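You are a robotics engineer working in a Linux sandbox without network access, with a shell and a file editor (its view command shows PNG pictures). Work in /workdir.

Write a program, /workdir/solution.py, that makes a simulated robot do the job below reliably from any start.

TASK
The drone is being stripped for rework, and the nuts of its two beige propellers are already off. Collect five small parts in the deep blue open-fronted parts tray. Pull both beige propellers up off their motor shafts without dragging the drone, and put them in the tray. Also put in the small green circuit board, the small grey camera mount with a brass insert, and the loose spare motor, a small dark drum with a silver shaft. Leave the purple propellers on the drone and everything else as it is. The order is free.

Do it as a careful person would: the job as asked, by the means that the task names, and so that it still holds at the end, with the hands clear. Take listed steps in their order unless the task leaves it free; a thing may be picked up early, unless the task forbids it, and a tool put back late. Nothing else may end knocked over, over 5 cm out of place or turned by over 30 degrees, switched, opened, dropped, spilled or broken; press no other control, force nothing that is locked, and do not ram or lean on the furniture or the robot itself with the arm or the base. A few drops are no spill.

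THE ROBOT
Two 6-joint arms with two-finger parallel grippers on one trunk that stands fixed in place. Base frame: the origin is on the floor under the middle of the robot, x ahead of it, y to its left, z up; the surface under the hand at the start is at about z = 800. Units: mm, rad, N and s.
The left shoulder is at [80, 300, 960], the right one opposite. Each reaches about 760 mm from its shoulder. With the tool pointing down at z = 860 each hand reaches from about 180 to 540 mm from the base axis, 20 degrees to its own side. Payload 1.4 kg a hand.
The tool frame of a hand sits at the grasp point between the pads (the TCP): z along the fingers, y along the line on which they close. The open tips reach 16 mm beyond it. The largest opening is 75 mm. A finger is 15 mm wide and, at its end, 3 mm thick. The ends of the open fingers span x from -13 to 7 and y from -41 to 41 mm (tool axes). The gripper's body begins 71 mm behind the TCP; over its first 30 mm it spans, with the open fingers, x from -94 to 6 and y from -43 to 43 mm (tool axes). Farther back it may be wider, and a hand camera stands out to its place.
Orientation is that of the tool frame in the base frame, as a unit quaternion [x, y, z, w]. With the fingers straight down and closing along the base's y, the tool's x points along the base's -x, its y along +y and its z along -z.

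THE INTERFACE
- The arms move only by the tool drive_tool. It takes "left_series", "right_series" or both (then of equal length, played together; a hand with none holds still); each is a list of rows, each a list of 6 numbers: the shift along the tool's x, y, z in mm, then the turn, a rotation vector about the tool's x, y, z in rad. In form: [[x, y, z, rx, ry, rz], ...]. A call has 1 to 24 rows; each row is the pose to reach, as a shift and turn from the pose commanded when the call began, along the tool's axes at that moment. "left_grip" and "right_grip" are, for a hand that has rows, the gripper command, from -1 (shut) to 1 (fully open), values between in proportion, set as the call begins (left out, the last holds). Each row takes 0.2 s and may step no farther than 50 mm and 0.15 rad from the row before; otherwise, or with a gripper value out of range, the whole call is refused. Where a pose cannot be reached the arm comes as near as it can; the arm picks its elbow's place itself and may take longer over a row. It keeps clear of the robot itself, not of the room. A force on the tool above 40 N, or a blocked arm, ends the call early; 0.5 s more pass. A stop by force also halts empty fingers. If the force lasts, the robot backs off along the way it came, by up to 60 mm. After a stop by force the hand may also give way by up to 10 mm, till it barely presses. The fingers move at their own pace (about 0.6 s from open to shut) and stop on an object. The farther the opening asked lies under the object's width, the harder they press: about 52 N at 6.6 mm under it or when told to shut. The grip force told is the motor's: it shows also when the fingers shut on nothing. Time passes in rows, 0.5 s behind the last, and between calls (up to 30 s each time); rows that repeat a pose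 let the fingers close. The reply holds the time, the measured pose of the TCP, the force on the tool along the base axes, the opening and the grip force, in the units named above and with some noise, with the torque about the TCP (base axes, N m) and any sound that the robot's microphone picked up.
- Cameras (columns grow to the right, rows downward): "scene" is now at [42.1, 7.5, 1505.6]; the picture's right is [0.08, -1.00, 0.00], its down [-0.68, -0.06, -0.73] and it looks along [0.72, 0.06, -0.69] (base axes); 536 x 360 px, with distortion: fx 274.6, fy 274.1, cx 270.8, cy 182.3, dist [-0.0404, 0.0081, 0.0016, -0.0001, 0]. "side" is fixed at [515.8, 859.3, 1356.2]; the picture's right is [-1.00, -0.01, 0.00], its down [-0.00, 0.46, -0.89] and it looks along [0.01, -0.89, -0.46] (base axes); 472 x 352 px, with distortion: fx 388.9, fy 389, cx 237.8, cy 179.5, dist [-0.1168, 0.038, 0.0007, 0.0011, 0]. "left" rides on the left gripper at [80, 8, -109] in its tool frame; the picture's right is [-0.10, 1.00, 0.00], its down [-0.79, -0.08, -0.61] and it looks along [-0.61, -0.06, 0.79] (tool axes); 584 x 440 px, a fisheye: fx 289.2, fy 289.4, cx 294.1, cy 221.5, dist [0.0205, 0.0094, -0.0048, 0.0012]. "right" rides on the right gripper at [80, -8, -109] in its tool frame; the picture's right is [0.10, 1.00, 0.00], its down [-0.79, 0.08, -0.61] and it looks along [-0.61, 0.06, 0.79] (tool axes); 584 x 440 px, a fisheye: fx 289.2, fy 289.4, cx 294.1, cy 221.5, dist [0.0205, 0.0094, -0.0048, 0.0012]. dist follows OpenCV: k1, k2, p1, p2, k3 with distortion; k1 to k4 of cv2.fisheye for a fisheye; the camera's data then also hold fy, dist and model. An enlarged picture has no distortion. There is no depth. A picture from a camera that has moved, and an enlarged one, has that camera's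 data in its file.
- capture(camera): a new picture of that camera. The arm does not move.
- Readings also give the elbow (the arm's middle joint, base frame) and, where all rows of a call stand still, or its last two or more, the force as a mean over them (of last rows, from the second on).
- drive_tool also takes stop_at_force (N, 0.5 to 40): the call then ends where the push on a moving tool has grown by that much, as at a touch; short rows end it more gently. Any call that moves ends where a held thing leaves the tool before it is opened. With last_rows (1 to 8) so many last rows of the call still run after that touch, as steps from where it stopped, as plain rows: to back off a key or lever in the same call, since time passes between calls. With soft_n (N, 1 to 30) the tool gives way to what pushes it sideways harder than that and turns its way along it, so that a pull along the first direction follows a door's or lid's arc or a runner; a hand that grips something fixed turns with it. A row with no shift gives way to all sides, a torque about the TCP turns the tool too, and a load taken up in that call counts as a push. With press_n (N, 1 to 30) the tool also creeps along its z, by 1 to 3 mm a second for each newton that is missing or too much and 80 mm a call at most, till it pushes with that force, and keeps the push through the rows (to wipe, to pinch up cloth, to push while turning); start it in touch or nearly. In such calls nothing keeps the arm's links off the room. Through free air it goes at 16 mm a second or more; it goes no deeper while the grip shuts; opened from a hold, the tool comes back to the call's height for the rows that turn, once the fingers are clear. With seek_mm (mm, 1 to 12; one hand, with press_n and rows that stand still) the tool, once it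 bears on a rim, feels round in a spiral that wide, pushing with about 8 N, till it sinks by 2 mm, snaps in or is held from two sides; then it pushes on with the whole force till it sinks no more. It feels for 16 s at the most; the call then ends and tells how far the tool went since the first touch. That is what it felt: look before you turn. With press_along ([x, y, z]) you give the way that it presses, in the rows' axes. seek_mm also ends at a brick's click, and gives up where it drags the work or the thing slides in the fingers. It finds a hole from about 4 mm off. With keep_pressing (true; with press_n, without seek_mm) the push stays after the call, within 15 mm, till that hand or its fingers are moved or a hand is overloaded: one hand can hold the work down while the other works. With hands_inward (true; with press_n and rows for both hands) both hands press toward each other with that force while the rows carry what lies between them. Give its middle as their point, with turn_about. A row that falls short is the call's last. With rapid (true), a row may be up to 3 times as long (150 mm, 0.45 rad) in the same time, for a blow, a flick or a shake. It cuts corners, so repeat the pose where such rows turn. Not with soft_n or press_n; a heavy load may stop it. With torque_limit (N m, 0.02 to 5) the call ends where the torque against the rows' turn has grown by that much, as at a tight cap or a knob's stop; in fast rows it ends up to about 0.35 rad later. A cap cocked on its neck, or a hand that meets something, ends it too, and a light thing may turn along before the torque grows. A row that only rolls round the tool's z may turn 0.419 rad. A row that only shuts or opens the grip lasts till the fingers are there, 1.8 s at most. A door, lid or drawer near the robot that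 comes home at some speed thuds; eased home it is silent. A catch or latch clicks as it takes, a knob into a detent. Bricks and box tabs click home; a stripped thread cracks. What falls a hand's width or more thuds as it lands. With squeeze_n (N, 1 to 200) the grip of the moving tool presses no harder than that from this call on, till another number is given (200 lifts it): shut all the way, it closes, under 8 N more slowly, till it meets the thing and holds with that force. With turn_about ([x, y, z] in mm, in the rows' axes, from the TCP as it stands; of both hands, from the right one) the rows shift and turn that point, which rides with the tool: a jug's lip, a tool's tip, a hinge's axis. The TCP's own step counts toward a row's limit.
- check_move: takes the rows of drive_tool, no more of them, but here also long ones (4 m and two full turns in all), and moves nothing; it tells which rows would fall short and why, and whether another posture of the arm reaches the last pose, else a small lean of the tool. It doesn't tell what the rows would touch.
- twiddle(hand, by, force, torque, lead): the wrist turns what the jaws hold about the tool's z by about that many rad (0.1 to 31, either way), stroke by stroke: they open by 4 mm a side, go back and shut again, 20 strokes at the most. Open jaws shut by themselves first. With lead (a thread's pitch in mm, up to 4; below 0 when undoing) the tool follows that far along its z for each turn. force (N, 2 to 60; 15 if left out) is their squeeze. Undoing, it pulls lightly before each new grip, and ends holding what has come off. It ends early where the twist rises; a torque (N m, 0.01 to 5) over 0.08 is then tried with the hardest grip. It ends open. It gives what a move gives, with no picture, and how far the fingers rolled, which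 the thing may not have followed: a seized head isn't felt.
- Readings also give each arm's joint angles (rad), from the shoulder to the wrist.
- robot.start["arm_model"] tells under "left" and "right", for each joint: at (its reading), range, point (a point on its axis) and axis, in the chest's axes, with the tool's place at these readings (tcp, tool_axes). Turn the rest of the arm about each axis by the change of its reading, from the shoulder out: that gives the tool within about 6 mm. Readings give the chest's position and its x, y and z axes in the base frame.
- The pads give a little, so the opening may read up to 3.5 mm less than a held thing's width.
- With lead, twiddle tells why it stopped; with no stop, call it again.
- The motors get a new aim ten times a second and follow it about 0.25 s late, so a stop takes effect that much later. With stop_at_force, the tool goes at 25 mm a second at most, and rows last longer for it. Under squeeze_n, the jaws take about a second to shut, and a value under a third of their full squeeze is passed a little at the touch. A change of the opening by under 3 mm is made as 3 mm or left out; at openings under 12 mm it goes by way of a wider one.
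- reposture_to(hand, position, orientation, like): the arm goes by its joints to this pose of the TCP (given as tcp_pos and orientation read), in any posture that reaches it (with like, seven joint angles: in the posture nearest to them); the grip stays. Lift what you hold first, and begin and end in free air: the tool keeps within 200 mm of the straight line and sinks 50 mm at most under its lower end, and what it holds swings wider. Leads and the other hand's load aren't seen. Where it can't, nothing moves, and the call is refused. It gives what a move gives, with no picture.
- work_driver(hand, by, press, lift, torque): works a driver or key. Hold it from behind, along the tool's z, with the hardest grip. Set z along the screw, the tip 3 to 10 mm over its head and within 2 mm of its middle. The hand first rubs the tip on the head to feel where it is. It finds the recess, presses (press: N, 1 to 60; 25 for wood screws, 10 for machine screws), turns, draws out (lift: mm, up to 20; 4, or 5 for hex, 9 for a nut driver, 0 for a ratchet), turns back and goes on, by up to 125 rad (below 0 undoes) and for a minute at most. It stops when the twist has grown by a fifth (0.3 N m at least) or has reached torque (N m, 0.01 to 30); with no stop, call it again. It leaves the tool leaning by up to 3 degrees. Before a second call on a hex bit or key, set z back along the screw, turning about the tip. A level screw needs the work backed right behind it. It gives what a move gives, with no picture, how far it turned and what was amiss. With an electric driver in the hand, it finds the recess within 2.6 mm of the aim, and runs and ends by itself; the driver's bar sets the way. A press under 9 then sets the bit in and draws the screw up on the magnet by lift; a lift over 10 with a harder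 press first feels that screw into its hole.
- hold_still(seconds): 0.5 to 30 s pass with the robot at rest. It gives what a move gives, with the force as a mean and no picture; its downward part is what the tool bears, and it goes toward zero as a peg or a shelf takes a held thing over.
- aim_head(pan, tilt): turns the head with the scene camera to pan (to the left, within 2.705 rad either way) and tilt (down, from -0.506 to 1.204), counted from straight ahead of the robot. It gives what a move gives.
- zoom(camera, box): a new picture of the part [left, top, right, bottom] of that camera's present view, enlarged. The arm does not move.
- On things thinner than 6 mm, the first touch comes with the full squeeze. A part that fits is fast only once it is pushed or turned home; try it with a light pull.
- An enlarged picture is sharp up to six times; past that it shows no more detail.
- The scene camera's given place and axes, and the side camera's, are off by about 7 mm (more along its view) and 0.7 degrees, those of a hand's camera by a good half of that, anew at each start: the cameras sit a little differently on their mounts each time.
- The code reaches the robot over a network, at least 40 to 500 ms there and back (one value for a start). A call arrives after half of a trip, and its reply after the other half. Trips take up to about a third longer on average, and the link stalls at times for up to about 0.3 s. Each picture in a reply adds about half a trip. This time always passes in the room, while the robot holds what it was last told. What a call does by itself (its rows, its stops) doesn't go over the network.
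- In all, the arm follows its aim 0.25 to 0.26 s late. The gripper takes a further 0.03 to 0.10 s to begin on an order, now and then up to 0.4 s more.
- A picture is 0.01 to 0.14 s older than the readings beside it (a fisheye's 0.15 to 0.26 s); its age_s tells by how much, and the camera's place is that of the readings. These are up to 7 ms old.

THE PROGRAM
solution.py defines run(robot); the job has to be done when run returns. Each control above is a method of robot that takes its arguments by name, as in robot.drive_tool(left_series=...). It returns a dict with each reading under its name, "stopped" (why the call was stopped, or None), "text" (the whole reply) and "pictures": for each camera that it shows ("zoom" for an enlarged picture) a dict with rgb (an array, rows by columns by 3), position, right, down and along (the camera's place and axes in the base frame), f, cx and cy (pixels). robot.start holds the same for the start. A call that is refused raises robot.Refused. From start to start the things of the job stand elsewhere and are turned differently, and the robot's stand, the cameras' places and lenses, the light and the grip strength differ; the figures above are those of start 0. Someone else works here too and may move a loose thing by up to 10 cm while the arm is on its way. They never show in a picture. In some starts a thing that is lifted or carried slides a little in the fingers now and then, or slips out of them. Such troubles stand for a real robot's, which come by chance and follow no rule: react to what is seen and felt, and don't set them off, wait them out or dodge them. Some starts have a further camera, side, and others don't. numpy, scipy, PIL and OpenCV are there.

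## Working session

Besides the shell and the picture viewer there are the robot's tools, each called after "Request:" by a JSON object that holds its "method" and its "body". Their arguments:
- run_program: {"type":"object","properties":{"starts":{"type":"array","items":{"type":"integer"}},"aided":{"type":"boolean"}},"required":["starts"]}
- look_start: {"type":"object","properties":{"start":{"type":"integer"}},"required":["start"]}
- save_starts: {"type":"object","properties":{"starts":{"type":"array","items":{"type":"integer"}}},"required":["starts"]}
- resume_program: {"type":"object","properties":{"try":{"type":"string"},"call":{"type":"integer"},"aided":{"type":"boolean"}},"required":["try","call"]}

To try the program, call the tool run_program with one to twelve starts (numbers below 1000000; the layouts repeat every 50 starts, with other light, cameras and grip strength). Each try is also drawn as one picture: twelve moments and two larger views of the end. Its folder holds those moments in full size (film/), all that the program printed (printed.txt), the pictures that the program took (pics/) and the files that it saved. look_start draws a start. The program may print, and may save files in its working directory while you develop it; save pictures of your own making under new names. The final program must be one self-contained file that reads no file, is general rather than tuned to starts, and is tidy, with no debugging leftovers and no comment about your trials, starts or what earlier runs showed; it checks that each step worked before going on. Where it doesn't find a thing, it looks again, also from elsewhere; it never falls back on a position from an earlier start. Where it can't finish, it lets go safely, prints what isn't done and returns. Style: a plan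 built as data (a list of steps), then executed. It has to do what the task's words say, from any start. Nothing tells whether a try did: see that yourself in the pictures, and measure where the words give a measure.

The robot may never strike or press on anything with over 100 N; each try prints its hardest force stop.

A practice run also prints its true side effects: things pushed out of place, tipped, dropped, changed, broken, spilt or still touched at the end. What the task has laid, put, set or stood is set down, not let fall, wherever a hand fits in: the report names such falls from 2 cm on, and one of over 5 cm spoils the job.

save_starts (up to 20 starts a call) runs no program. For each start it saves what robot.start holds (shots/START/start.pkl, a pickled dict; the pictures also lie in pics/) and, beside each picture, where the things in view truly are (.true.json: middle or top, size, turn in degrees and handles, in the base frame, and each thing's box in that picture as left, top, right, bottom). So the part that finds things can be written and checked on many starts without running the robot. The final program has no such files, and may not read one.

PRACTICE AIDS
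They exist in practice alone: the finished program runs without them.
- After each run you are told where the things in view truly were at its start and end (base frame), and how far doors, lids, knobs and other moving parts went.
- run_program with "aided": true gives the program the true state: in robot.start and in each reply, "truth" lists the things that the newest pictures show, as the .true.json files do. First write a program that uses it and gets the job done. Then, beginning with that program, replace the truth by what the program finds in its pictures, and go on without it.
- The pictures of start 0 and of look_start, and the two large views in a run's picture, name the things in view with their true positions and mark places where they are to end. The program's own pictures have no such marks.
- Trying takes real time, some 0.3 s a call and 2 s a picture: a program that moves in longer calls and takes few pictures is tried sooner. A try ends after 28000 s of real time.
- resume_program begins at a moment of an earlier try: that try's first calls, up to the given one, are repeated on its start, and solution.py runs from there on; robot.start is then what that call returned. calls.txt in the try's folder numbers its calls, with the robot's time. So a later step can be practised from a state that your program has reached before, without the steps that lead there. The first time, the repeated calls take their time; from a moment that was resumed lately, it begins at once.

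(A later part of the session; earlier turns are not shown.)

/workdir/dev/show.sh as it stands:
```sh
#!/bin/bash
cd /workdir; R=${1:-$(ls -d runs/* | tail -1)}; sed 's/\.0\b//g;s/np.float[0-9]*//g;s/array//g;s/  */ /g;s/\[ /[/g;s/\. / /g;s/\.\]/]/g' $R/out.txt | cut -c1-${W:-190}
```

Request:
{"method": "run_program", "body": {"starts": [1,3,4,5,6,11,12,16], "aided": true}}

```text
start 1: the program ran to its end; ended at 567 s after 393 calls; force stops 0; side effects: none; picture: runs/024_start1/film.png
truly, at the start (base frame, mm): propeller middle [716.0, 18.0, 842.0], turned -90.0 degrees; parts bin middle [452.0, 189.0, 862.0], turned 151.0 degrees; propeller middle [696.0, -174.0, 842.0], turned -90.0 degrees; spare motor middle [542.0, 21.0, 802.0], turned -31.0 degrees; circuit board middle [340.0, -13.0, 801.0], turned 66.0 degrees; printed camera mount middle [462.0, -20.0, 807.0], turned -103.0 degrees; brass insert middle [462.0, -20.0, 817.0], slid to -0.0 (shut 0.0, open 5.0); front left motor middle [698.0, -161.0, 831.0], turned to 0.0 degrees (shut 0.0, open 360.0); circuit board middle [650.0, 340.0, 806.0], turned -82.0 degrees; spare motor's bell middle [542.0, 21.0, 811.0], turned to -0.0 degrees (shut 0.0, open 360.0); battery pack middle [660.0, 500.0, 824.0], turned -90.0 degrees; racing drone middle [768.0, -72.0, 853.0], turned 117.0 degrees; front right motor middle [703.0, 20.0, 831.0], turned to 0.0 degrees (shut 0.0, open 360.0); solder reel middle [745.0, 220.0, 843.0], turned to -0.0 degrees (shut 0.0, open 360.0)
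truly, at the end (base frame, mm): propeller middle [469.0, 237.0, 815.0], turned 26.0 degrees; parts bin middle [452.0, 189.0, 862.0], turned 151.0 degrees; propeller middle [476.0, 206.0, 809.0], turned -61.0 degrees; spare motor middle [425.0, 139.0, 806.0], turned 32.0 degrees; circuit board middle [476.0, 232.0, 805.0], turned -29.0 degrees; printed camera mount middle [453.0, 192.0, 811.0], turned 62.0 degrees
truly, parts that move: brass insert slides from 0 (shut) to 5 (open) mm: -0 at the start, -0 to -0 on the way, 0 at the end; front left motor turns from 0 (shut) to 360 (open) degrees: 0 at the start, -63.5 to 0 on the way, -58 at the end; spare motor's bell turns from 0 (shut) to 360 (open) degrees: -0 at the start, -0 to 0.5 on the way, 0.5 at the end; front right motor turns from 0 (shut) to 360 (open) degrees: 0 at the start, -5.7 to 14.2 on the way, 4.2 at the end; solder reel turns from 0 (shut) to 360 (open) degrees: -0 at the start, -0 to -0 on the way, -0 at the end; front battery strap turns from -12 (shut) to 35 (open) degrees: -0 at the start, -0.1 to -0 on the way, -0 at the end; rear battery strap turns from -12 (shut) to 35 (open) degrees: 0 at the start, 0 to 0 on the way, -0 at the end; rear right motor turns from 0 (shut) to 360 (open) degrees: 0 at the start, 0 to 0 on the way, -0 at the end
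pull the right beige propeller off: something holds the left hand back
put the second propeller in the tray: the fingers missed the propeller
put the second propeller in the tray: the fingers missed the propeller
All five parts are in the tray.

start 3: the program ran to its end; ended at 543 s after 352 calls; force stops 0; side effects: none; picture: runs/024_start3/film.png
truly, at the start (base frame, mm): propeller middle [766.0, 118.0, 842.0], turned -90.0 degrees; parts bin middle [490.0, 420.0, 862.0], turned -7.0 degrees; propeller middle [746.0, -74.0, 842.0], turned -90.0 degrees; spare motor middle [476.0, 215.0, 802.0], turned 97.0 degrees; circuit board middle [409.0, 241.0, 801.0], turned 114.0 degrees; printed camera mount middle [495.0, 89.0, 807.0], turned -139.0 degrees; spare motor's bell middle [476.0, 215.0, 811.0], turned to -0.0 degrees (shut 0.0, open 360.0); brass insert middle [495.0, 89.0, 817.0], slid to 0.0 (shut 0.0, open 5.0); circuit board middle [700.0, 440.0, 806.0], turned -82.0 degrees; front left motor middle [748.0, -61.0, 831.0], turned to 0.0 degrees (shut 0.0, open 360.0)
truly, at the end (base frame, mm): propeller middle [469.0, 360.0, 814.0], turned 110.0 degrees; parts bin middle [490.0, 420.0, 862.0], turned -7.0 degrees; propeller middle [481.0, 381.0, 809.0], turned -98.0 degrees; spare motor middle [498.0, 474.0, 806.0], turned -2.0 degrees; circuit board middle [483.0, 378.0, 805.0], turned -97.0 degrees; printed camera mount middle [488.0, 424.0, 811.0], turned -96.0 degrees
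truly, parts that move: spare motor's bell turns from 0 (shut) to 360 (open) degrees: -0 at the start, -0 to 2.9 on the way, 2.9 at the end; brass insert slides from 0 (shut) to 5 (open) mm: 0 at the start, 0 to 0 on the way, 0 at the end; front left motor turns from 0 (shut) to 360 (open) degrees: 0 at the start, -13 to 1.6 on the way, -4 at the end; front right motor turns from 0 (shut) to 360 (open) degrees: 0 at the start, -0.8 to 18.3 on the way, 12.2 at the end; solder reel turns from 0 (shut) to 360 (open) degrees: -0 at the start, -0 to -0 on the way, -0 at the end; front battery strap turns from -12 (shut) to 35 (open) degrees: -0 at the start, -0.4 to 0.1 on the way, -0.1 at the end; rear right motor turns from 0 (shut) to 360 (open) degrees: 0 at the start, 0 to 0 on the way, 0 at the end; rear battery strap turns from -12 (shut) to 35 (open) degrees: 0 at the start, -0.1 to 0.3 on the way, 0 at the end
pull the left beige propeller off: something holds the right hand back
All five parts are in the tray.

start 4: the program ran to its end; ended at 1308 s after 659 calls; force stops 0; side effects: none; picture: runs/024_start4/film.png
truly, at the start (base frame, mm): propeller middle [666.0, -82.0, 842.0], turned -90.0 degrees; parts bin middle [389.0, 206.0, 862.0], turned 118.0 degrees; propeller middle [646.0, -274.0, 842.0], turned -90.0 degrees; circuit board middle [477.0, 13.0, 801.0], turned -3.0 degrees; printed camera mount middle [449.0, -218.0, 807.0], turned -46.0 degrees; brass insert middle [449.0, -218.0, 817.0], slid to 0.0 (shut 0.0, open 5.0); circuit board middle [600.0, 240.0, 806.0], turned -82.0 degrees; battery pack middle [610.0, 400.0, 824.0], turned -90.0 degrees; spare motor's bell middle [528.0, -114.0, 811.0], turned to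 -0.0 degrees (shut 0.0, open 360.0); front left motor middle [648.0, -261.0, 831.0], turned to 0.0 degrees (shut 0.0, open 360.0); black wire of the red pack middle [613.0, 475.0, 817.0]; red wire of the red pack middle [622.0, 475.0, 817.0]; plug of the red pack middle [610.0, 527.0, 809.0], turned 0.0 degrees; battery pack middle [690.0, 430.0, 824.0], turned -90.0 degrees; front right motor middle [653.0, -80.0, 831.0], turned to 0.0 degrees (shut 0.0, open 360.0); solder reel middle [695.0, 120.0, 843.0], turned to -0.0 degrees (shut 0.0, open 360.0)
truly, at the end (base frame, mm): propeller middle [410.0, 218.0, 816.0], turned -68.0 degrees; parts bin middle [389.0, 206.0, 862.0], turned 118.0 degrees; propeller middle [400.0, 208.0, 807.0], turned -93.0 degrees; circuit board middle [423.0, 233.0, 805.0], turned 118.0 degrees; printed camera mount middle [373.0, 199.0, 811.0], turned 118.0 degrees
truly, parts that move: brass insert slides from 0 (shut) to 5 (open) mm: 0 at the start, 0 to 0 on the way, 0 at the end; spare motor's bell turns from 0 (shut) to 360 (open) degrees: -0 at the start, -0 to 0.8 on the way, 0.8 at the end; front left motor turns from 0 (shut) to 360 (open) degrees: 0 at the start, -20.3 to 13.2 on the way, -20.3 at the end; front right motor turns from 0 (shut) to 360 (open) degrees: 0 at the start, -0.3 to 12.7 on the way, 0.4 at the end; solder reel turns from 0 (shut) to 360 (open) degrees: -0 at the start, -0 to -0 on the way, -0 at the end; front battery strap turns from -12 (shut) to 35 (open) degrees: -0 at the start, -0.1 to -0 on the way, -0.1 at the end; rear left motor turns from 0 (shut) to 360 (open) degrees: 0 at the start, 0 to 0 on the way, 0 at the end; rear battery strap turns from -12 (shut) to 35 (open) degrees: 0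 at the start, 0 to 0.1 on the way, 0 at the end
put the camera mount in the tray: the fingers missed the mount
put the circuit board in the tray: the fingers missed the board
put the spare motor in the tray: the motor is not to be seen
put the spare motor in the tray: the motor is not to be seen
put the spare motor in the tray: the motor is not to be seen
put the spare motor in the tray: the motor is not to be seen
put the spare motor in the tray: the motor is not to be seen
put the spare motor in the tray: the motor is not to be seen
put the spare motor in the tray: the motor is not to be seen
put the spare motor in the tray: the motor is not to be seen
put the spare motor in the tray: the motor is not to be seen
put the spare motor in the tray: the motor is not to be seen
Not done: put the spare motor in the tray

start 5: the program ran to its end; ended at 1688 s after 922 calls; force stops 0; side effects: none; picture: runs/024_start5/film.png
truly, at the start (base frame, mm): propeller middle [716.0, -32.0, 842.0], turned -90.0 degrees; parts bin middle [454.0, 244.0, 862.0], turned 128.0 degrees; propeller middle [696.0, -224.0, 842.0], turned -90.0 degrees; spare motor middle [474.0, 34.0, 802.0], turned -33.0 degrees; circuit board middle [388.0, 72.0, 801.0], turned -81.0 degrees; printed camera mount middle [532.0, -166.0, 807.0], turned -28.0 degrees; circuit board middle [650.0, 290.0, 806.0], turned -82.0 degrees; brass insert middle [532.0, -166.0, 817.0], slid to -0.0 (shut 0.0, open 5.0); battery pack middle [660.0, 450.0, 824.0], turned -90.0 degrees; spare motor's bell middle [474.0, 34.0, 811.0], turned to -0.0 degrees (shut 0.0, open 360.0); solder reel middle [745.0, 170.0, 843.0], turned to -0.0 degrees (shut 0.0, open 360.0); black wire of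 the red pack middle [663.0, 525.0, 817.0]; solder dispenser middle [736.0, 170.0, 829.0], turned -90.0 degrees; red wire of the red pack middle [672.0, 525.0, 817.0]; battery pack middle [740.0, 480.0, 824.0], turned -90.0 degrees; battery checker middle [800.0, 290.0, 817.0], turned -86.0 degrees
truly, at the end (base frame, mm): propeller middle [479.0, 246.0, 814.0], turned -176.0 degrees; parts bin middle [454.0, 244.0, 862.0], turned 128.0 degrees; propeller middle [472.0, 256.0, 809.0], turned 41.0 degrees; circuit board middle [470.0, 257.0, 805.0], turned 39.0 degrees; printed camera mount middle [438.0, 230.0, 811.0], turned 39.0 degrees
truly, parts that move: brass insert slides from 0 (shut) to 5 (open) mm: -0 at the start, -0 to -0 on the way, 0 at the end; spare motor's bell turns from 0 (shut) to 360 (open) degrees: -0 at the start, -0 to 0.2 on the way, 0.2 at the end; solder reel turns from 0 (shut) to 360 (open) degrees: -0 at the start, -0 to -0 on the way, -0 at the end; front left motor turns from 0 (shut) to 360 (open) degrees: 0 at the start, -6.8 to 0.2 on the way, -3 at the end; front right motor turns from 0 (shut) to 360 (open) degrees: 0 at the start, -23.3 to 15.6 on the way, -3.2 at the end; front battery strap turns from -12 (shut) to 35 (open) degrees: -0 at the start, -0.1 to -0 on the way, -0.1 at the end; rear left motor turns from 0 (shut) to 360 (open) degrees: 0 at the start, 0 to 0 on the way, -0 at the end; rear battery strap turns from -12 (shut) to 35 (open) degrees: 0 at the start, 0 to 0.1 on the way, 0 at the end
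put the spare motor in the tray: the fingers missed the motor
pull the right beige propeller off: something holds the left hand back
pull the left beige propeller off: something holds the right hand back
pull the left beige propeller off: something holds the right hand back
put the second propeller in the tray: the fingers missed the propeller
put the second propeller in the tray: the fingers do not come down round the propeller
put the second propeller in the tray: the fingers missed the propeller
put the second propeller in the tray: the fingers missed the propeller
put the second propeller in the tray: the fingers missed the propeller
put the spare motor in the tray: the motor is not to be seen
put the spare motor in the tray: the motor is not to be seen
put the spare motor in the tray: the motor is not to be seen
put the spare motor in the tray: the motor is not to be seen
put the spare motor in the tray: the motor is not to be seen
put the second propeller in the tray: the fingers missed the propeller
put the second propeller in the tray: the fingers do not come down round the propeller
put the second propeller in the tray: the fingers missed the propeller
put the spare motor in the tray: the motor is not to be seen
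put the spare motor in the tray: the motor is not to be seen
put the spare motor in the tray: the motor is not to be seen
put the spare motor in the tray: the motor is not to be seen
put the spare motor in the tray: the motor is not to be seen
Not done: put the spare motor in the tray

start 6: the program ran to its end; ended at 1240 s after 782 calls; force stops 0; side effects: none; picture: runs/024_start6/film.png
truly, at the start (base frame, mm): propeller middle [716.0, 18.0, 842.0], turned -90.0 degrees; parts bin middle [436.0, 207.0, 862.0], turned -107.0 degrees; propeller middle [696.0, -174.0, 842.0], turned -90.0 degrees; spare motor middle [457.0, 62.0, 802.0], turned 119.0 degrees; circuit board middle [455.0, 6.0, 801.0], turned -89.0 degrees; printed camera mount middle [474.0, -62.0, 807.0], turned 166.0 degrees; spare motor's bell middle [457.0, 62.0, 811.0], turned to -0.0 degrees (shut 0.0, open 360.0); brass insert middle [474.0, -62.0, 817.0], slid to -0.0 (shut 0.0, open 5.0); circuit board middle [650.0, 340.0, 806.0], turned -82.0 degrees; battery pack middle [660.0, 500.0, 824.0], turned -90.0 degrees; front left motor middle [698.0, -161.0, 831.0], turned to 0.0 degrees (shut 0.0, open 360.0); solder reel middle [745.0, 220.0, 843.0], turned to -0.0 degrees (shut 0.0, open 360.0); solder dispenser middle [736.0, 220.0, 829.0], turned -90.0 degrees; black wire of the red pack middle [663.0, 575.0, 817.0]; red wire of the red pack middle [672.0, 575.0, 817.0]; battery checker middle [800.0, 340.0, 817.0], turned -86.0 degrees
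truly, at the end (base frame, mm): propeller middle [396.0, 229.0, 812.0], turned -118.0 degrees; parts bin middle [444.0, 223.0, 862.0], turned -105.0 degrees; propeller middle [381.0, 222.0, 814.0], turned -148.0 degrees; spare motor middle [472.0, 217.0, 806.0], turned 119.0 degrees; circuit board middle [391.0, 238.0, 805.0], turned -104.0 degrees; printed camera mount middle [436.0, 227.0, 811.0], turned 165.0 degrees
truly, parts that move: spare motor's bell turns from 0 (shut) to 360 (open) degrees: -0 at the start, -0.3 to -0 on the way, -0.2 at the end; brass insert slides from 0 (shut) to 5 (open) mm: -0 at the start, -0 to -0 on the way, 0 at the end; front left motor turns from 0 (shut) to 360 (open) degrees: 0 at the start, -41.5 to 40.5 on the way, 26.4 at the end; solder reel turns from 0 (shut) to 360 (open) degrees: -0 at the start, -0 to -0 on the way, -0 at the end; front right motor turns from 0 (shut) to 360 (open) degrees: 0 at the start, 0 to 20.2 on the way, 10.6 at the end; front battery strap turns from -12 (shut) to 35 (open) degrees: -0 at the start, -0.3 to -0 on the way, -0.1 at the end; rear battery strap turns from -12 (shut) to 35 (open) degrees: 0 at the start, -0.1 to 0.2 on the way, 0 at the end; rear right motor turns from 0 (shut) to 360 (open) degrees: 0 at the start, 0 to 0 on the way, 0 at the end
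put the spare motor in the tray: the motor is not where it was
put the spare motor in the tray: the motor is not where it was
put the spare motor in the tray: the motor is not where it was
put the spare motor in the tray: the motor is not where it was
put the spare motor in the tray: the motor is not where it was
put the first propeller in the tray: the fingers missed the propeller
put the first propeller in the tray: the fingers missed the propeller
put the first propeller in the tray: the fingers missed the propeller
put the first propeller in the tray: the fingers missed the propeller
put the first propeller in the tray: the fingers missed the propeller
pull the left beige propeller off: something holds the right hand back
pull the left beige propeller off: the left hand has no way to its propeller
pull the left beige propeller off: the left hand has no way to its propeller
pull the left beige propeller off: the left hand has no way to its propeller
put the second propeller in the tray: the fingers missed the propeller
put the second propeller in the tray: the fingers missed the propeller
put the second propeller in the tray: the fingers missed the propeller
put the second propeller in the tray: the fingers missed the propeller
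All five parts are in the tray.

start 11: the program ran to its end; ended at 547 s after 330 calls; force stops 0; side effects: none; picture: runs/024_start11/film.png
truly, at the start (base frame, mm): propeller middle [766.0, 18.0, 842.0], turned -90.0 degrees; parts bin middle [481.0, 271.0, 862.0], turned 109.0 degrees; propeller middle [746.0, -174.0, 842.0], turned -90.0 degrees; spare motor middle [594.0, 107.0, 802.0], turned -39.0 degrees; circuit board middle [404.0, 21.0, 801.0], turned -75.0 degrees; printed camera mount middle [520.0, 114.0, 807.0], turned 114.0 degrees; circuit board middle [700.0, 340.0, 806.0], turned -82.0 degrees; battery pack middle [710.0, 500.0, 824.0], turned -90.0 degrees; front left motor middle [748.0, -161.0, 831.0], turned to 0.0 degrees (shut 0.0, open 360.0); spare motor's bell middle [594.0, 107.0, 811.0], turned to -0.0 degrees (shut 0.0, open 360.0); battery pack middle [790.0, 530.0, 824.0], turned -90.0 degrees
truly, at the end (base frame, mm): propeller middle [491.0, 260.0, 810.0], turned 163.0 degrees; parts bin middle [482.0, 269.0, 862.0], turned 108.0 degrees; propeller middle [509.0, 269.0, 811.0], turned -101.0 degrees; spare motor middle [425.0, 252.0, 806.0], turned -5.0 degrees; circuit board middle [506.0, 281.0, 805.0], turned -67.0 degrees; printed camera mount middle [463.0, 266.0, 811.0], turned 110.0 degrees
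truly, parts that move: front left motor turns from 0 (shut) to 360 (open) degrees: 0 at the start, -8.6 to 0 on the way, -6.2 at the end; spare motor's bell turns from 0 (shut) to 360 (open) degrees: -0 at the start, -0.2 to -0 on the way, -0.2 at the end; front right motor turns from 0 (shut) to 360 (open) degrees: 0 at the start, -1 to 21.4 on the way, 19 at the end; solder reel turns from 0 (shut) to 360 (open) degrees: -0 at the start, -0 to -0 on the way, -0 at the end; front battery strap turns from -12 (shut) to 35 (open) degrees: -0 at the start, -0.1 to -0 on the way, -0 at the end; rear right motor turns from 0 (shut) to 360 (open) degrees: 0 at the start, 0 to 0 on the way, -0 at the end; brass insert slides from 0 (shut) to 5 (open) mm: 0 at the start, 0 to 0 on the way, 0 at the end; rear battery strap turns from -12 (shut) to 35 (open) degrees: 0 at the start, 0 to 0 on the way, -0 at the end
pull the right beige propeller off: something holds the left hand back
All five parts are in the tray.

start 12: the program did not end by itself; ended at 8839 s after 8053 calls; force stops 0; side effects: prop fr is still touched; picture: runs/024_start12/film.png
truly, at the start (base frame, mm): propeller middle [616.0, -32.0, 842.0], turned -90.0 degrees; parts bin middle [368.0, 205.0, 862.0], turned 3.0 degrees; propeller middle [596.0, -224.0, 842.0], turned -90.0 degrees; spare motor middle [350.0, -56.0, 802.0], turned 112.0 degrees; circuit board middle [427.0, 9.0, 801.0], turned -179.0 degrees; printed camera mount middle [380.0, -126.0, 807.0], turned -62.0 degrees; brass insert middle [380.0, -126.0, 817.0], slid to -0.0 (shut 0.0, open 5.0); front left motor middle [598.0, -211.0, 831.0], turned to 0.0 degrees (shut 0.0, open 360.0); circuit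 board middle [550.0, 290.0, 806.0], turned -82.0 degrees; spare motor's bell middle [350.0, -56.0, 811.0], turned to -0.0 degrees (shut 0.0, open 360.0); battery pack middle [560.0, 450.0, 824.0], turned -90.0 degrees; racing drone middle [668.0, -122.0, 853.0], turned 117.0 degrees; front battery strap middle [691.0, -123.0, 865.0], turned to -0.0 degrees (shut -12.0, open 35.0); front right motor middle [603.0, -30.0, 831.0], turned to 0.0 degrees (shut 0.0, open 360.0); propeller middle [727.0, -205.0, 842.0], turned -90.0 degrees; rear left motor middle [734.0, -214.0, 831.0], turned to 0.0 degrees (shut 0.0, open 360.0)
truly, at the end (base frame, mm): propeller middle [622.0, -24.0, 909.0], turned -84.0 degrees; parts bin middle [368.0, 205.0, 862.0], turned 3.0 degrees; propeller middle [358.0, 186.0, 813.0], turned 162.0 degrees; circuit board middle [370.0, 155.0, 805.0], turned -86.0 degrees; printed camera mount middle [369.0, 203.0, 811.0], turned 95.0 degrees; front right motor middle [604.0, -29.0, 831.0], turned to -0.4 degrees (shut 0.0, open 360.0); front left motor middle [602.0, -210.0, 831.0], turned to -6.8 degrees (shut 0.0, open 360.0); front battery strap middle [694.0, -121.0, 865.0], turned to -0.0 degrees (shut -12.0, open 35.0); racing drone middle [671.0, -120.0, 853.0], turned 117.0 degrees; propeller nut middle [740.0, -30.0, 848.0], turned -89.0 degrees; propeller middle [749.0, -23.0, 842.0], turned -89.0 degrees; rear right motor middle [740.0, -30.0, 831.0], turned to 0.0 degrees (shut 0.0, open 360.0); propeller nut middle [738.0, -211.0, 848.0], turned -89.0 degrees; solder reel middle [645.0, 170.0, 843.0], turned to -0.0 degrees (shut 0.0, open 360.0); rear battery strap middle [719.0, -114.0, 865.0], turned to -0.0 degrees (shut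 -12.0, open 35.0); propeller middle [731.0, -203.0, 842.0], turned -89.0 degrees
truly, parts that move: brass insert slides from 0 (shut) to 5 (open) mm: -0 at the start, -0 to -0 on the way, 0 at the end; front left motor turns from 0 (shut) to 360 (open) degrees: 0 at the start, -6.8 to 6.6 on the way, -6.8 at the end; spare motor's bell turns from 0 (shut) to 360 (open) degrees: -0 at the start, -0 to -0 on the way, -0 at the end; front battery strap turns from -12 (shut) to 35 (open) degrees: -0 at the start, -0.1 to -0 on the way, -0 at the end; front right motor turns from 0 (shut) to 360 (open) degrees: 0 at the start, -1.1 to 0.3 on the way, -0.4 at the end; rear left motor turns from 0 (shut) to 360 (open) degrees: 0 at the start, 0 to 0 on the way, 0 at the end; rear battery strap turns from -12 (shut) to 35 (open) degrees: 0 at the start, 0 to 0 on the way, -0 at the end; solder reel turns from 0 (shut) to 360 (open) degrees: -0 at the start, -0 to -0 on the way, -0 at the end
put the spare motor in the tray: the left hand has no way to the motor

start 16: the program ran to its end; ended at 937 s after 638 calls; force stops 0; side effects: none; picture: runs/024_start16/film.png
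truly, at the start (base frame, mm): propeller middle [666.0, -82.0, 842.0], turned -90.0 degrees; parts bin middle [400.0, 147.0, 862.0], turned -147.0 degrees; propeller middle [646.0, -274.0, 842.0], turned -90.0 degrees; spare motor middle [454.0, -119.0, 802.0], turned 139.0 degrees; circuit board middle [352.0, -150.0, 801.0], turned 58.0 degrees; printed camera mount middle [467.0, -191.0, 807.0], turned 11.0 degrees; brass insert middle [467.0, -191.0, 817.0], slid to -0.0 (shut 0.0, open 5.0); spare motor's bell middle [454.0, -119.0, 811.0], turned to -0.0 degrees (shut 0.0, open 360.0); front left motor middle [648.0, -261.0, 831.0], turned to 0.0 degrees (shut 0.0, open 360.0); circuit board middle [600.0, 240.0, 806.0], turned -82.0 degrees; battery pack middle [610.0, 400.0, 824.0], turned -90.0 degrees; front right motor middle [653.0, -80.0, 831.0], turned to 0.0 degrees (shut 0.0, open 360.0); racing drone middle [718.0, -172.0, 853.0], turned 117.0 degrees; front battery strap middle [741.0, -173.0, 865.0], turned to -0.0 degrees (shut -12.0, open 35.0); silicone work mat middle [748.0, -175.0, 808.0], turned -90.0 degrees; propeller middle [777.0, -255.0, 842.0], turned -90.0 degrees
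truly, at the end (base frame, mm): propeller middle [359.0, 197.0, 816.0], turned 81.0 degrees; parts bin middle [400.0, 147.0, 862.0], turned -147.0 degrees; propeller middle [397.0, 132.0, 824.0], turned -170.0 degrees; spare motor middle [403.0, 150.0, 806.0], turned 128.0 degrees; circuit board middle [379.0, 183.0, 809.0], turned 32.0 degrees; printed camera mount middle [365.0, 208.0, 811.0], turned -56.0 degrees
truly, parts that move: brass insert slides from 0 (shut) to 5 (open) mm: -0 at the start, -0 to -0 on the way, 0 at the end; spare motor's bell turns from 0 (shut) to 360 (open) degrees: -0 at the start, -0 to 0.7 on the way, 0.7 at the end; front left motor turns from 0 (shut) to 360 (open) degrees: 0 at the start, -10.9 to 2.1 on the way, -10.3 at the end; front right motor turns from 0 (shut) to 360 (open) degrees: 0 at the start, -0.7 to 11 on the way, 3.9 at the end; front battery strap turns from -12 (shut) to 35 (open) degrees: -0 at the start, -0.1 to -0 on the way, -0.1 at the end; rear left motor turns from 0 (shut) to 360 (open) degrees: 0 at the start, 0 to 0 on the way, -0 at the end; rear battery strap turns from -12 (shut) to 35 (open) degrees: 0 at the start, 0 to 0.1 on the way, 0 at the end; solder reel turns from 0 (shut) to 360 (open) degrees: -0 at the start, -0 to -0 on the way, -0 at the end
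put the first propeller in the tray: the fingers do not come down round the propeller
put the spare motor in the tray: the motor is not to be seen
put the spare motor in the tray: the motor is not to be seen
put the spare motor in the tray: the motor is not to be seen
put the spare motor in the tray: the motor is not to be seen
put the spare motor in the tray: the motor is not to be seen
put the spare motor in the tray: the motor is not to be seen
put the spare motor in the tray: the motor is not to be seen
put the spare motor in the tray: the motor is not to be seen
put the spare motor in the tray: the motor is not to be seen
put the spare motor in the tray: the motor is not to be seen
Not done: put the spare motor in the tray
```

```bash
cd /workdir && for r in runs/024_*; do echo "== $r"; dev/show.sh $r | grep -E "STEP|TROUBLE|Error|TEXT|nofix|False" | cut -c1-130; done
```

```text
== runs/024_start1
[0] STEP find the tray and the drone 0
[18] STEP put the spare motor in the tray 10.3
[49] STEP put the camera mount in the tray 71.8
[85] STEP put the circuit board in the tray 124.4
[114] STEP pull the right beige propeller off 166.9
[138] TEXT heard: pop
[139] TEXT heard: snap
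[144] nofix right
[157] TEXT heard: pop
[166] TROUBLE something holds the left hand back
[167] TEXT heard: pop
[179] STEP put the first propeller in the tray 249.3
[229] STEP pull the left beige propeller off 334.5
[282] STEP put the second propeller in the tray 400.5
[312] TROUBLE the fingers missed the propeller
[323] STEP put the second propeller in the tray 458.3
[340] TROUBLE the fingers missed the propeller
[351] STEP put the second propeller in the tray 498.3
== runs/024_start11
[0] STEP find the tray and the drone 0
[18] STEP put the spare motor in the tray 11.5
[47] STEP put the camera mount in the tray 80.4
[76] STEP put the circuit board in the tray 126.4
[105] STEP pull the right beige propeller off 171.7
[144] TEXT heard: pop
[154] TROUBLE something holds the left hand back
[155] TEXT heard: pop
[167] STEP put the first propeller in the tray 262.3
[218] STEP pull the left beige propeller off 364.6
[252] TEXT heard: snap
[257] TEXT heard: pop
[270] STEP put the second propeller in the tray 443.1
== runs/024_start12
[0] STEP find the tray and the drone 0
[18] STEP put the spare motor in the tray 11.9
[25] TROUBLE the left hand has no way to the motor
[36] STEP put the spare motor in the tray 57.7
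[67] STEP put the camera mount in the tray 129.8
[98] STEP put the circuit board in the tray 183.8
[128] STEP pull the right beige propeller off 235.4
[163] TEXT heard: pop
[179] STEP put the first propeller in the tray 323.4
[233] STEP pull the left beige propeller off 426.6
[270] TEXT heard: pop
[280] STEP put the second propeller in the tray 504.7
[281] TEXT right hand out of reach, approached as far as the arm can: row 1 (row 1: the arm would meet the other arm; short by 20 
[282] TEXT right hand out of reach, approached as far as the arm can: row 1 (row 1: the arm would meet the other arm; short by 29 
[283] TEXT right hand out of reach, approached as far as the arm can: row 1 (row 1: the arm would meet the other arm; short by 30 
[284] TEXT right hand out of reach, approached as far as the arm can: row 1 (row 1: the arm would meet the other arm; short by 28 
[285] TEXT right hand out of reach, approached as far as the arm can: row 1 (row 1: the arm would meet the other arm; short by 30 
[286] TEXT right hand out of reach, approached as far as the arm can: row 1 (row 1: the arm would meet the other arm; short by 31 
[287] TEXT right hand out of reach, approached as far as the arm can: row 1 (row 1: the arm would meet the other arm; short by 31 
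[288] TEXT right hand out of reach, approached as far as the arm can: row 1 (row 1: the arm would meet the other arm; short by 31 
[289] TEXT right hand out of reach, approached as far as the arm can: row 1 (row 1: the arm would meet the other arm; short by 29 
[290] TEXT right hand out of reach, approached as far as the arm can: row 1 (row 1: the arm would meet the other arm; short by 29 
[291] TEXT right hand out of reach, approached as far as the arm can: row 1 (row 1: the arm would meet the other arm; short by 28 
[292] TEXT right hand out of reach, approached as far as the arm can: row 1 (row 1: the arm would meet the other arm; short by 30 
[293] TEXT right hand out of reach, approached as far as the arm can: row 1 (row 1: the arm would meet the other arm; short by 29 
[294] TEXT right hand out of reach, approached as far as the arm can: row 1 (row 1: the arm would meet the other arm; short by 29 
[295] TEXT right hand out of reach, approached as far as the arm can: row 1 (row 1: the arm would meet the other arm; short by 29 
[296] TEXT right hand out of reach, approached as far as the arm can: row 1 (row 1: the arm would meet the other arm; short by 30 
[297] TEXT right hand out of reach, approached as far as the arm can: row 1 (row 1: the arm would meet the other arm; short by 29 
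[298] TEXT right hand out of reach, approached as far as the arm can: row 1 (row 1: the arm would meet the other arm; short by 29 
[299] TEXT right hand out of reach, approached as far as the arm can: row 1 (row 1: the arm would meet the other arm; short by 30 
[300] TEXT right hand out of reach, approached as far as the arm can: row 1 (row 1: the arm would meet the other arm; short by 30 
[301] TEXT right hand out of reach, approached as far as the arm can: row 1 (row 1: the arm would meet the other arm; short by 29 
[302] TEXT right hand out of reach, approached as far as the arm can: row 1 (row 1: the arm would meet the other arm; short by 29 
[303] TEXT right hand out of reach, approached as far as the arm can: row 1 (row 1: the arm would meet the other arm; short by 29 
[304] TEXT right hand out of reach, approached as far as the arm can: row 1 (row 1: the arm would meet the other arm; short by 30 
[305] TEXT right hand out of reach, approached as far as the arm can: row 1 (row 1: the arm would meet the other arm; short by 29 
[306] TEXT right hand out of reach, approached as far as the arm can: row 1 (row 1: the arm would meet the other arm; short by 29 
[307] TEXT right hand out of reach, approached as far as the arm can: row 1 (row 1: the arm would meet the other arm; short by 28 
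[308] TEXT right hand out of reach, approached as far as the arm can: row 1 (row 1: the arm would meet the other arm; short by 29 
[309] TEXT right hand out of reach, approached as far as the arm can: row 1 (row 1: the arm would meet the other arm; short by 30 
[310] TEXT right hand out of reach, approached as far as the arm can: row 1 (row 1: the arm would meet the other arm; short by 29 
[311] TEXT right hand out of reach, approached as far as the arm can: row 1 (row 1: the arm would meet the other arm; short by 28 
[312] TEXT right hand out of reach, approached as far as the arm can: row 1 (row 1: the arm would meet the other arm; short by 27 
[313] TEXT right hand out of reach, approached as far as the arm can: row 1 (row 1: the arm would meet the other arm; short by 29 
[314] TEXT right hand out of reach, approached as far as the arm can: row 1 (row 1: the arm would meet the other arm; short by 30 
[315] TEXT right hand out of reach, approached as far as the arm can: row 1 (row 1: the arm would meet the other arm; short by 27 
[316] TEXT right hand out of reach, approached as far as the arm can: row 1 (row 1: the arm would meet the other arm; short by 28 
[317] TEXT right hand out of reach, approached as far as the arm can: row 1 (row 1: the arm would meet the other arm; short by 27 
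[318] TEXT right hand out of reach, approached as far as the arm can: row 1 (row 1: the arm would meet the other arm; short by 30 
[319] TEXT right hand out of reach, approached as far as the arm can: row 1 (row 1: the arm would meet the other arm; short by 28 
[320] TEXT right hand out of reach, approached as far as the arm can: row 1 (row 1: the arm would meet the other arm; short by 28 
[321] TEXT right hand out of reach, approached as far as the arm can: row 1 (row 1: the arm would meet the other arm; short by 28 
[322] TEXT right hand out of reach, approached as far as the arm can: row 1 (row 1: the arm would meet the other arm; short by 28 
[323] TEXT right hand out of reach, approached as far as the arm can: row 1 (row 1: the arm would meet the other arm; short by 29 
[324] TEXT right hand out of reach, approached as far as the arm can: row 1 (row 1: the arm would meet the other arm; short by 28 
[325] TEXT right hand out of reach, approached as far as the arm can: row 1 (row 1: the arm would meet the other arm; short by 27 
[326] TEXT right hand out of reach, approached as far as the arm can: row 1 (row 1: the arm would meet the other arm; short by 27 
[327] TEXT right hand out of reach, approached as far as the arm can: row 1 (row 1: the arm would meet the other arm; short by 27 
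[328] TEXT right hand out of reach, approached as far as the arm can: row 1 (row 1: the arm would meet the other arm; short by 27 
[329] TEXT right hand out of reach, approached as far as the arm can: row 1 (row 1: the arm would meet the other arm; short by 28 
[330] TEXT right hand out of reach, approached as far as the arm can: row 1 (row 1: the arm would meet the other arm; short by 29 
[331] TEXT right hand out of reach, approached as far as the arm can: row 1 (row 1: the arm would meet the other arm; short by 28 
[332] TEXT right hand out of reach, approached as far as the arm can: row 1 (row 1: the arm would meet the other arm; short by 27 
[333] TEXT right hand out of reach, approached as far as the arm can: row 1 (row 1: the arm would meet the other arm; short by 28 
[334] TEXT right hand out of reach, approached as far as the arm can: row 1 (row 1: the arm would meet the other arm; short by 29 
[335] TEXT right hand out of reach, approached as far as the arm can: row 1 (row 1: the arm would meet the other arm; short by 28 
[336] TEXT right hand out of reach, approached as far as the arm can: row 1 (row 1: the arm would meet the other arm; short by 27 
[337] TEXT right hand out of reach, approached as far as the arm can: row 1 (row 1: the arm would meet the other arm; short by 28 
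[338] TEXT right hand out of reach, approached as far as the arm can: row 1 (row 1: the arm would meet the other arm; short by 27 
[339] TEXT right hand out of reach, approached as far as the arm can: row 1 (row 1: the arm would meet the other arm; short by 28 
[340] TEXT right hand out of reach, approached as far as the arm can: row 1 (row 1: the arm would meet the other arm; short by 27 
[341] TEXT right hand out of reach, approached as far as the arm can: row 1 (row 1: the arm would meet the other arm; short by 27 
[342] TEXT right hand out of reach, approached as far as the arm can: row 1 (row 1: the arm would meet the other arm; short by 27 
[343] TEXT right hand out of reach, approached as far as the arm can: row 1 (row 1: the arm would meet the other arm; short by 28 
[344] TEXT right hand out of reach, approached as far as the arm can: row 1 (row 1: the arm would meet the other arm; short by 28 
[345] TEXT right hand out of reach, approached as far as the arm can: row 1 (row 1: the arm would meet the other arm; short by 28 
[346] TEXT right hand out of reach, approached as far as the arm can: row 1 (row 1: the arm would meet the other arm; short by 28 
[347] TEXT right hand out of reach, approached as far as the arm can: row 1 (row 1: the arm would meet the other arm; short by 26 
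[348] TEXT right hand out of reach, approached as far as the arm can: row 1 (row 1: the arm would meet the other arm; short by 28 
[349] TEXT right hand out of reach, approached as far as the arm can: row 1 (row 1: the arm would meet the other arm; short by 27 
[350] TEXT right hand out of reach, approached as far as the arm can: row 1 (row 1: the arm would meet the other arm; short by 28 
[351] TEXT right hand out of reach, approached as far as the arm can: row 1 (row 1: the arm would meet the other arm; short by 27 
[352] TEXT right hand out of reach, approached as far as the arm can: row 1 (row 1: the arm would meet the other arm; short by 27 
[353] TEXT right hand out of reach, approached as far as the arm can: row 1 (row 1: the arm would meet the other arm; short by 27 
[354] TEXT right hand out of reach, approached as far as the arm can: row 1 (row 1: the arm would meet the other arm; short by 27 
[355] TEXT right hand out of reach, approached as far as the arm can: row 1 (row 1: the arm would meet the other arm; short by 27 
[356] TEXT right hand out of reach, approached as far as the arm can: row 1 (row 1: the arm would meet the other arm; short by 27 
[357] TEXT right hand out of reach, approached as far as the arm can: row 1 (row 1: the arm would meet the other arm; short by 28 
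[358] TEXT right hand out of reach, approached as far as the arm can: row 1 (row 1: the arm would meet the other arm; short by 27 
[359] TEXT right hand out of reach, approached as far as the arm can: row 1 (row 1: the arm would meet the other arm; short by 25 
[360] TEXT right hand out of reach, approached as far as the arm can: row 1 (row 1: the arm would meet the other arm; short by 27 
[361] TEXT right hand out of reach, approached as far as the arm can: row 1 (row 1: the arm would meet the other arm; short by 28 
[362] TEXT right hand out of reach, approached as far as the arm can: row 1 (row 1: the arm would meet the other arm; short by 27 
[363] TEXT right hand out of reach, approached as far as the arm can: row 1 (row 1: the arm would meet the other arm; short by 26 
[364] TEXT right hand out of reach, approached as far as the arm can: row 1 (row 1: the arm would meet the other arm; short by 27 
[365] TEXT right hand out of reach, approached as far as the arm can: row 1 (row 1: the arm would meet the other arm; short by 27 
[366] TEXT right hand out of reach, approached as far as the arm can: row 1 (row 1: the arm would meet the other arm; short by 27 
[367] TEXT right hand out of reach, approached as far as the arm can: row 1 (row 1: the arm would meet the other arm; short by 27 
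[368] TEXT right hand out of reach, approached as far as the arm can: row 1 (row 1: the arm would meet the other arm; short by 27 
[369] TEXT right hand out of reach, approached as far as the arm can: row 1 (row 1: the arm would meet the other arm; short by 27 
[370] TEXT right hand out of reach, approached as far as the arm can: row 1 (row 1: the arm would meet the other arm; short by 27 
[371] TEXT right hand out of reach, approached as far as the arm can: row 1 (row 1: the arm would meet the other arm; short by 27 
[372] TEXT right hand out of reach, approached as far as the arm can: row 1 (row 1: the arm would meet the other arm; short by 26 
[373] TEXT right hand out of reach, approached as far as the arm can: row 1 (row 1: the arm would meet the other arm; short by 28 
[374] TEXT right hand out of reach, approached as far as the arm can: row 1 (row 1: the arm would meet the other arm; short by 27 
[375] TEXT right hand out of reach, approached as far as the arm can: row 1 (row 1: the arm would meet the other arm; short by 26 
[376] TEXT right hand out of reach, approached as far as the arm can: row 1 (row 1: the arm would meet the other arm; short by 26 
[377] TEXT right hand out of reach, approached as far as the arm can: row 1 (row 1: the arm would meet the other arm; short by 26 
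[378] TEXT right hand out of reach, approached as far as the arm can: row 1 (row 1: the arm would meet the other arm; short by 26 
[379] TEXT right hand out of reach, approached as far as the arm can: row 1 (row 1: the arm would meet the other arm; short by 27 
[380] TEXT right hand out of reach, approached as far as the arm can: row 1 (row 1: the arm would meet the other arm; short by 26 
< truncated lines 148-7772 >
...can: row 1 (row 1: the arm would meet the other arm; short by 25
[8006] TEXT right hand out of reach, approached as far as the arm can: row 1 (row 1: the arm would meet the other arm; short by 26
[8007] TEXT right hand out of reach, approached as far as the arm can: row 1 (row 1: the arm would meet the other arm; short by 24
[8008] TEXT right hand out of reach, approached as far as the arm can: row 1 (row 1: the arm would meet the other arm; short by 26
[8009] TEXT right hand out of reach, approached as far as the arm can: row 1 (row 1: the arm would meet the other arm; short by 26
[8010] TEXT right hand out of reach, approached as far as the arm can: row 1 (row 1: the arm would meet the other arm; short by 25
[8011] TEXT right hand out of reach, approached as far as the arm can: row 1 (row 1: the arm would meet the other arm; short by 26
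[8012] TEXT right hand out of reach, approached as far as the arm can: row 1 (row 1: the arm would meet the other arm; short by 24
[8013] TEXT right hand out of reach, approached as far as the arm can: row 1 (row 1: the arm would meet the other arm; short by 26
[8014] TEXT right hand out of reach, approached as far as the arm can: row 1 (row 1: the arm would meet the other arm; short by 26
[8015] TEXT right hand out of reach, approached as far as the arm can: row 1 (row 1: the arm would meet the other arm; short by 25
[8016] TEXT right hand out of reach, approached as far as the arm can: row 1 (row 1: the arm would meet the other arm; short by 26
[8017] TEXT right hand out of reach, approached as far as the arm can: row 1 (row 1: the arm would meet the other arm; short by 25
[8018] TEXT right hand out of reach, approached as far as the arm can: row 1 (row 1: the arm would meet the other arm; short by 24
[8019] TEXT right hand out of reach, approached as far as the arm can: row 1 (row 1: the arm would meet the other arm; short by 25
[8020] TEXT right hand out of reach, approached as far as the arm can: row 1 (row 1: the arm would meet the other arm; short by 25
[8021] TEXT right hand out of reach, approached as far as the arm can: row 1 (row 1: the arm would meet the other arm; short by 25
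[8022] TEXT right hand out of reach, approached as far as the arm can: row 1 (row 1: the arm would meet the other arm; short by 25
[8023] TEXT right hand out of reach, approached as far as the arm can: row 1 (row 1: the arm would meet the other arm; short by 27
[8024] TEXT right hand out of reach, approached as far as the arm can: row 1 (row 1: the arm would meet the other arm; short by 25
[8025] TEXT right hand out of reach, approached as far as the arm can: row 1 (row 1: the arm would meet the other arm; short by 25
[8026] TEXT right hand out of reach, approached as far as the arm can: row 1 (row 1: the arm would meet the other arm; short by 26
[8027] TEXT right hand out of reach, approached as far as the arm can: row 1 (row 1: the arm would meet the other arm; short by 25
[8028] TEXT right hand out of reach, approached as far as the arm can: row 1 (row 1: the arm would meet the other arm; short by 25
[8029] TEXT right hand out of reach, approached as far as the arm can: row 1 (row 1: the arm would meet the other arm; short by 25
[8030] TEXT right hand out of reach, approached as far as the arm can: row 1 (row 1: the arm would meet the other arm; short by 25
[8031] TEXT right hand out of reach, approached as far as the arm can: row 1 (row 1: the arm would meet the other arm; short by 25
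[8032] TEXT right hand out of reach, approached as far as the arm can: row 1 (row 1: the arm would meet the other arm; short by 25
[8033] TEXT right hand out of reach, approached as far as the arm can: row 1 (row 1: the arm would meet the other arm; short by 25
[8034] TEXT right hand out of reach, approached as far as the arm can: row 1 (row 1: the arm would meet the other arm; short by 26
[8035] TEXT right hand out of reach, approached as far as the arm can: row 1 (row 1: the arm would meet the other arm; short by 25
[8036] TEXT right hand out of reach, approached as far as the arm can: row 1 (row 1: the arm would meet the other arm; short by 26
[8037] TEXT right hand out of reach, approached as far as the arm can: row 1 (row 1: the arm would meet the other arm; short by 25
[8038] TEXT right hand out of reach, approached as far as the arm can: row 1 (row 1: the arm would meet the other arm; short by 25
[8039] TEXT right hand out of reach, approached as far as the arm can: row 1 (row 1: the arm would meet the other arm; short by 26
[8040] TEXT right hand out of reach, approached as far as the arm can: row 1 (row 1: the arm would meet the other arm; short by 26
[8041] TEXT right hand out of reach, approached as far as the arm can: row 1 (row 1: the arm would meet the other arm; short by 26
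[8042] TEXT right hand out of reach, approached as far as the arm can: row 1 (row 1: the arm would meet the other arm; short by 25
[8043] TEXT right hand out of reach, approached as far as the arm can: row 1 (row 1: the arm would meet the other arm; short by 26
[8044] TEXT right hand out of reach, approached as far as the arm can: row 1 (row 1: the arm would meet the other arm; short by 24
[8045] TEXT right hand out of reach, approached as far as the arm can: row 1 (row 1: the arm would meet the other arm; short by 26
[8046] TEXT right hand out of reach, approached as far as the arm can: row 1 (row 1: the arm would meet the other arm; short by 25
[8047] TEXT right hand out of reach, approached as far as the arm can: row 1 (row 1: the arm would meet the other arm; short by 25
[8048] TEXT right hand out of reach, approached as far as the arm can: row 1 (row 1: the arm would meet the other arm; short by 27
[8049] TEXT right hand out of reach, approached as far as the arm can: row 1 (row 1: the arm would meet the other arm; short by 25
[8050] TEXT right hand out of reach, approached as far as the arm can: row 1 (row 1: the arm would meet the other arm; short by 24
[8051] TEXT right hand out of reach, approached as far as the arm can: row 1 (row 1: the arm would meet the other arm; short by 25
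[8052] TEXT right hand out of reach, approached as far as the arm can: row 1 (row 1: the arm would meet the other arm; short by 25
== runs/024_start16
[0] STEP find the tray and the drone 0
[18] STEP put the spare motor in the tray 10.3
[51] STEP put the camera mount in the tray 73.7
[65] STEP put the camera mount in the tray 97
[113] STEP put the circuit board in the tray 166.4
[143] STEP pull the right beige propeller off 206.3
[185] TEXT heard: pop
[196] STEP put the first propeller in the tray 276.2
[239] TROUBLE the fingers do not come down round the propeller
[251] STEP put the first propeller in the tray 346.3
[288] STEP pull the left beige propeller off 410.8
[326] TEXT heard: pop
[338] STEP put the second propeller in the tray 473.7
[400] STEP put the spare motor in the tray 564
[411] TROUBLE the motor is not to be seen
[422] STEP put the spare motor in the tray 599.7
[433] TROUBLE the motor is not to be seen
[444] STEP put the spare motor in the tray 634.2
[455] TROUBLE the motor is not to be seen
[466] STEP put the spare motor in the tray 668.5
[477] TROUBLE the motor is not to be seen
[488] STEP put the spare motor in the tray 703.6
[499] TROUBLE the motor is not to be seen
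[519] STEP put the spare motor in the tray 738.2
[530] TROUBLE the motor is not to be seen
[541] STEP put the spare motor in the tray 782.8
[552] TROUBLE the motor is not to be seen
[563] STEP put the spare motor in the tray 818.3
[574] TROUBLE the motor is not to be seen
[585] STEP put the spare motor in the tray 854.1
[596] TROUBLE the motor is not to be seen
[607] STEP put the spare motor in the tray 889.8
[618] TROUBLE the motor is not to be seen
== runs/024_start3
[0] STEP find the tray and the drone 0
[18] STEP put the spare motor in the tray 10.9
[47] STEP put the camera mount in the tray 77.4
[77] STEP put the circuit board in the tray 122.8
[108] STEP pull the right beige propeller off 173.4
[146] TEXT heard: pop
[162] STEP put the first propeller in the tray 251.7
[211] STEP pull the left beige propeller off 335.3
[231] TROUBLE something holds the right hand back
[242] STEP pull the left beige propeller off 371.3
[280] TEXT heard: pop
[291] STEP put the second propeller in the tray 447.7
== runs/024_start4
[0] STEP find the tray and the drone 0
[18] STEP put the spare motor in the tray 12.6
[56] STEP put the camera mount in the tray 107.5
[69] TROUBLE the fingers missed the mount
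[81] STEP put the camera mount in the tray 143.5
[93] STEP put the camera mount in the tray 185.2
[143] STEP put the circuit board in the tray 282.4
[153] TROUBLE the fingers missed the board
[164] STEP put the circuit board in the tray 310.6
[195] STEP pull the right beige propeller off 387.6
[225] nofix right
[237] TEXT heard: pop
[249] STEP put the first propeller in the tray 484.3
[307] STEP pull the left beige propeller off 597.8
[351] TEXT heard: pop
[361] STEP put the second propeller in the tray 688.9
[421] STEP put the spare motor in the tray 794
[432] TROUBLE the motor is not to be seen
[443] STEP put the spare motor in the tray 841.5
[454] TROUBLE the motor is not to be seen
[465] STEP put the spare motor in the tray 888.9
[476] TROUBLE the motor is not to be seen
[487] STEP put the spare motor in the tray 936.9
[498] TROUBLE the motor is not to be seen
[509] STEP put the spare motor in the tray 984.9
[520] TROUBLE the motor is not to be seen
[540] STEP put the spare motor in the tray 1032.7
[551] TROUBLE the motor is not to be seen
[562] STEP put the spare motor in the tray 1095.2
[573] TROUBLE the motor is not to be seen
[584] STEP put the spare motor in the tray 1143
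[595] TROUBLE the motor is not to be seen
[606] STEP put the spare motor in the tray 1190.5
[617] TROUBLE the motor is not to be seen
[628] STEP put the spare motor in the tray 1238.6
[639] TROUBLE the motor is not to be seen
== runs/024_start5
[0] STEP find the tray and the drone 0
[18] STEP put the spare motor in the tray 11.4
[29] TROUBLE the fingers missed the motor
[41] STEP put the spare motor in the tray 67.9
[73] STEP put the camera mount in the tray 144.4
[87] STEP put the camera mount in the tray 172.6
[137] STEP put the circuit board in the tray 259.6
[168] STEP pull the right beige propeller off 317.3
[195] TROUBLE something holds the left hand back
[206] STEP pull the right beige propeller off 372.1
[232] nofix right
[244] TEXT heard: pop
[255] STEP put the first propeller in the tray 467.2
[308] STEP pull the left beige propeller off 571.5
[328] TROUBLE something holds the right hand back
[339] STEP pull the left beige propeller off 611.9
[358] TROUBLE something holds the right hand back
[369] STEP pull the left beige propeller off 659.1
[406] TEXT heard: pop
[417] STEP put the second propeller in the tray 745.3
[451] TROUBLE the fingers missed the propeller
[462] STEP put the second propeller in the tray 818.7
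[486] TROUBLE the fingers do not come down round the propeller
[497] STEP put the second propeller in the tray 872.6
[510] TROUBLE the fingers missed the propeller
[521] STEP put the second propeller in the tray 917.2
[534] TROUBLE the fingers missed the propeller
[545] STEP put the second propeller in the tray 962.6
[558] TROUBLE the fingers missed the propeller
[578] STEP put the spare motor in the tray 1007
[589] TROUBLE the motor is not to be seen
[600] STEP put the spare motor in the tray 1064.3
[611] TROUBLE the motor is not to be seen
[622] STEP put the spare motor in the tray 1108.1
[633] TROUBLE the motor is not to be seen
[644] STEP put the spare motor in the tray 1152.1
[655] TROUBLE the motor is not to be seen
[666] STEP put the spare motor in the tray 1194.9
[677] TROUBLE the motor is not to be seen
[688] STEP put the second propeller in the tray 1239.6
[698] TROUBLE the fingers missed the propeller
[709] STEP put the second propeller in the tray 1281.2
[728] TROUBLE the fingers do not come down round the propeller
[739] STEP put the second propeller in the tray 1329
[752] TROUBLE the fingers missed the propeller
[763] STEP put the second propeller in the tray 1373.4
[803] STEP put the spare motor in the tray 1448.4
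[814] TROUBLE the motor is not to be seen
[825] STEP put the spare motor in the tray 1492.2
[836] TROUBLE the motor is not to be seen
[847] STEP put the spare motor in the tray 1536.8
[858] TROUBLE the motor is not to be seen
[869] STEP put the spare motor in the tray 1580.6
[880] TROUBLE the motor is not to be seen
[891] STEP put the spare motor in the tray 1624.9
[902] TROUBLE the motor is not to be seen
== runs/024_start6
[0] STEP find the tray and the drone 0
[6] camera False [77.4 -8.1 -106.4]
[18] STEP put the spare motor in the tray 10.8
[21] TROUBLE the motor is not where it was
[33] STEP put the spare motor in the tray 48.9
[36] TROUBLE the motor is not where it was
[47] STEP put the spare motor in the tray 78.1
[50] TROUBLE the motor is not where it was
[61] STEP put the spare motor in the tray 106.9
[64] TROUBLE the motor is not where it was
[75] STEP put the spare motor in the tray 135.8
[78] TROUBLE the motor is not where it was
[89] STEP put the camera mount in the tray 164.3
[119] STEP put the circuit board in the tray 220.9
[150] STEP pull the right beige propeller off 263.9
[166] nofix left
[176] nofix right
[180] TEXT heard: pop
[198] STEP put the first propeller in the tray 334.7
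[232] TROUBLE the fingers missed the propeller
[243] STEP put the first propeller in the tray 402.6
[254] TROUBLE the fingers missed the propeller
[266] STEP put the first propeller in the tray 445.2
[278] TROUBLE the fingers missed the propeller
[290] STEP put the first propeller in the tray 488.4
[301] TROUBLE the fingers missed the propeller
[313] STEP put the first propeller in the tray 530.5
[323] TROUBLE the fingers missed the propeller
[334] STEP pull the left beige propeller off 571.5
[353] TROUBLE something holds the right hand back
[364] STEP pull the left beige propeller off 612.2
[389] TROUBLE the left hand has no way to its propeller
[400] STEP pull the left beige propeller off 659.8
[425] TROUBLE the left hand has no way to its propeller
[436] STEP pull the left beige propeller off 706.4
[461] TROUBLE the left hand has no way to its propeller
[472] STEP pull the left beige propeller off 752.8
[500] nofix left
[515] TEXT heard: pop
[525] STEP put the second propeller in the tray 831.2
[558] TROUBLE the fingers missed the propeller
[569] STEP put the second propeller in the tray 894.6
[579] TROUBLE the fingers missed the propeller
[590] STEP put the second propeller in the tray 931.2
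[600] TROUBLE the fingers missed the propeller
[611] STEP put the second propeller in the tray 968
[628] TROUBLE the fingers missed the propeller
[639] STEP put the second propeller in the tray 1012.1
[678] STEP put the spare motor in the tray 1071.9
[707] STEP put the second propeller in the tray 1127.8
[723] STEP put the second propeller in the tray 1156
```

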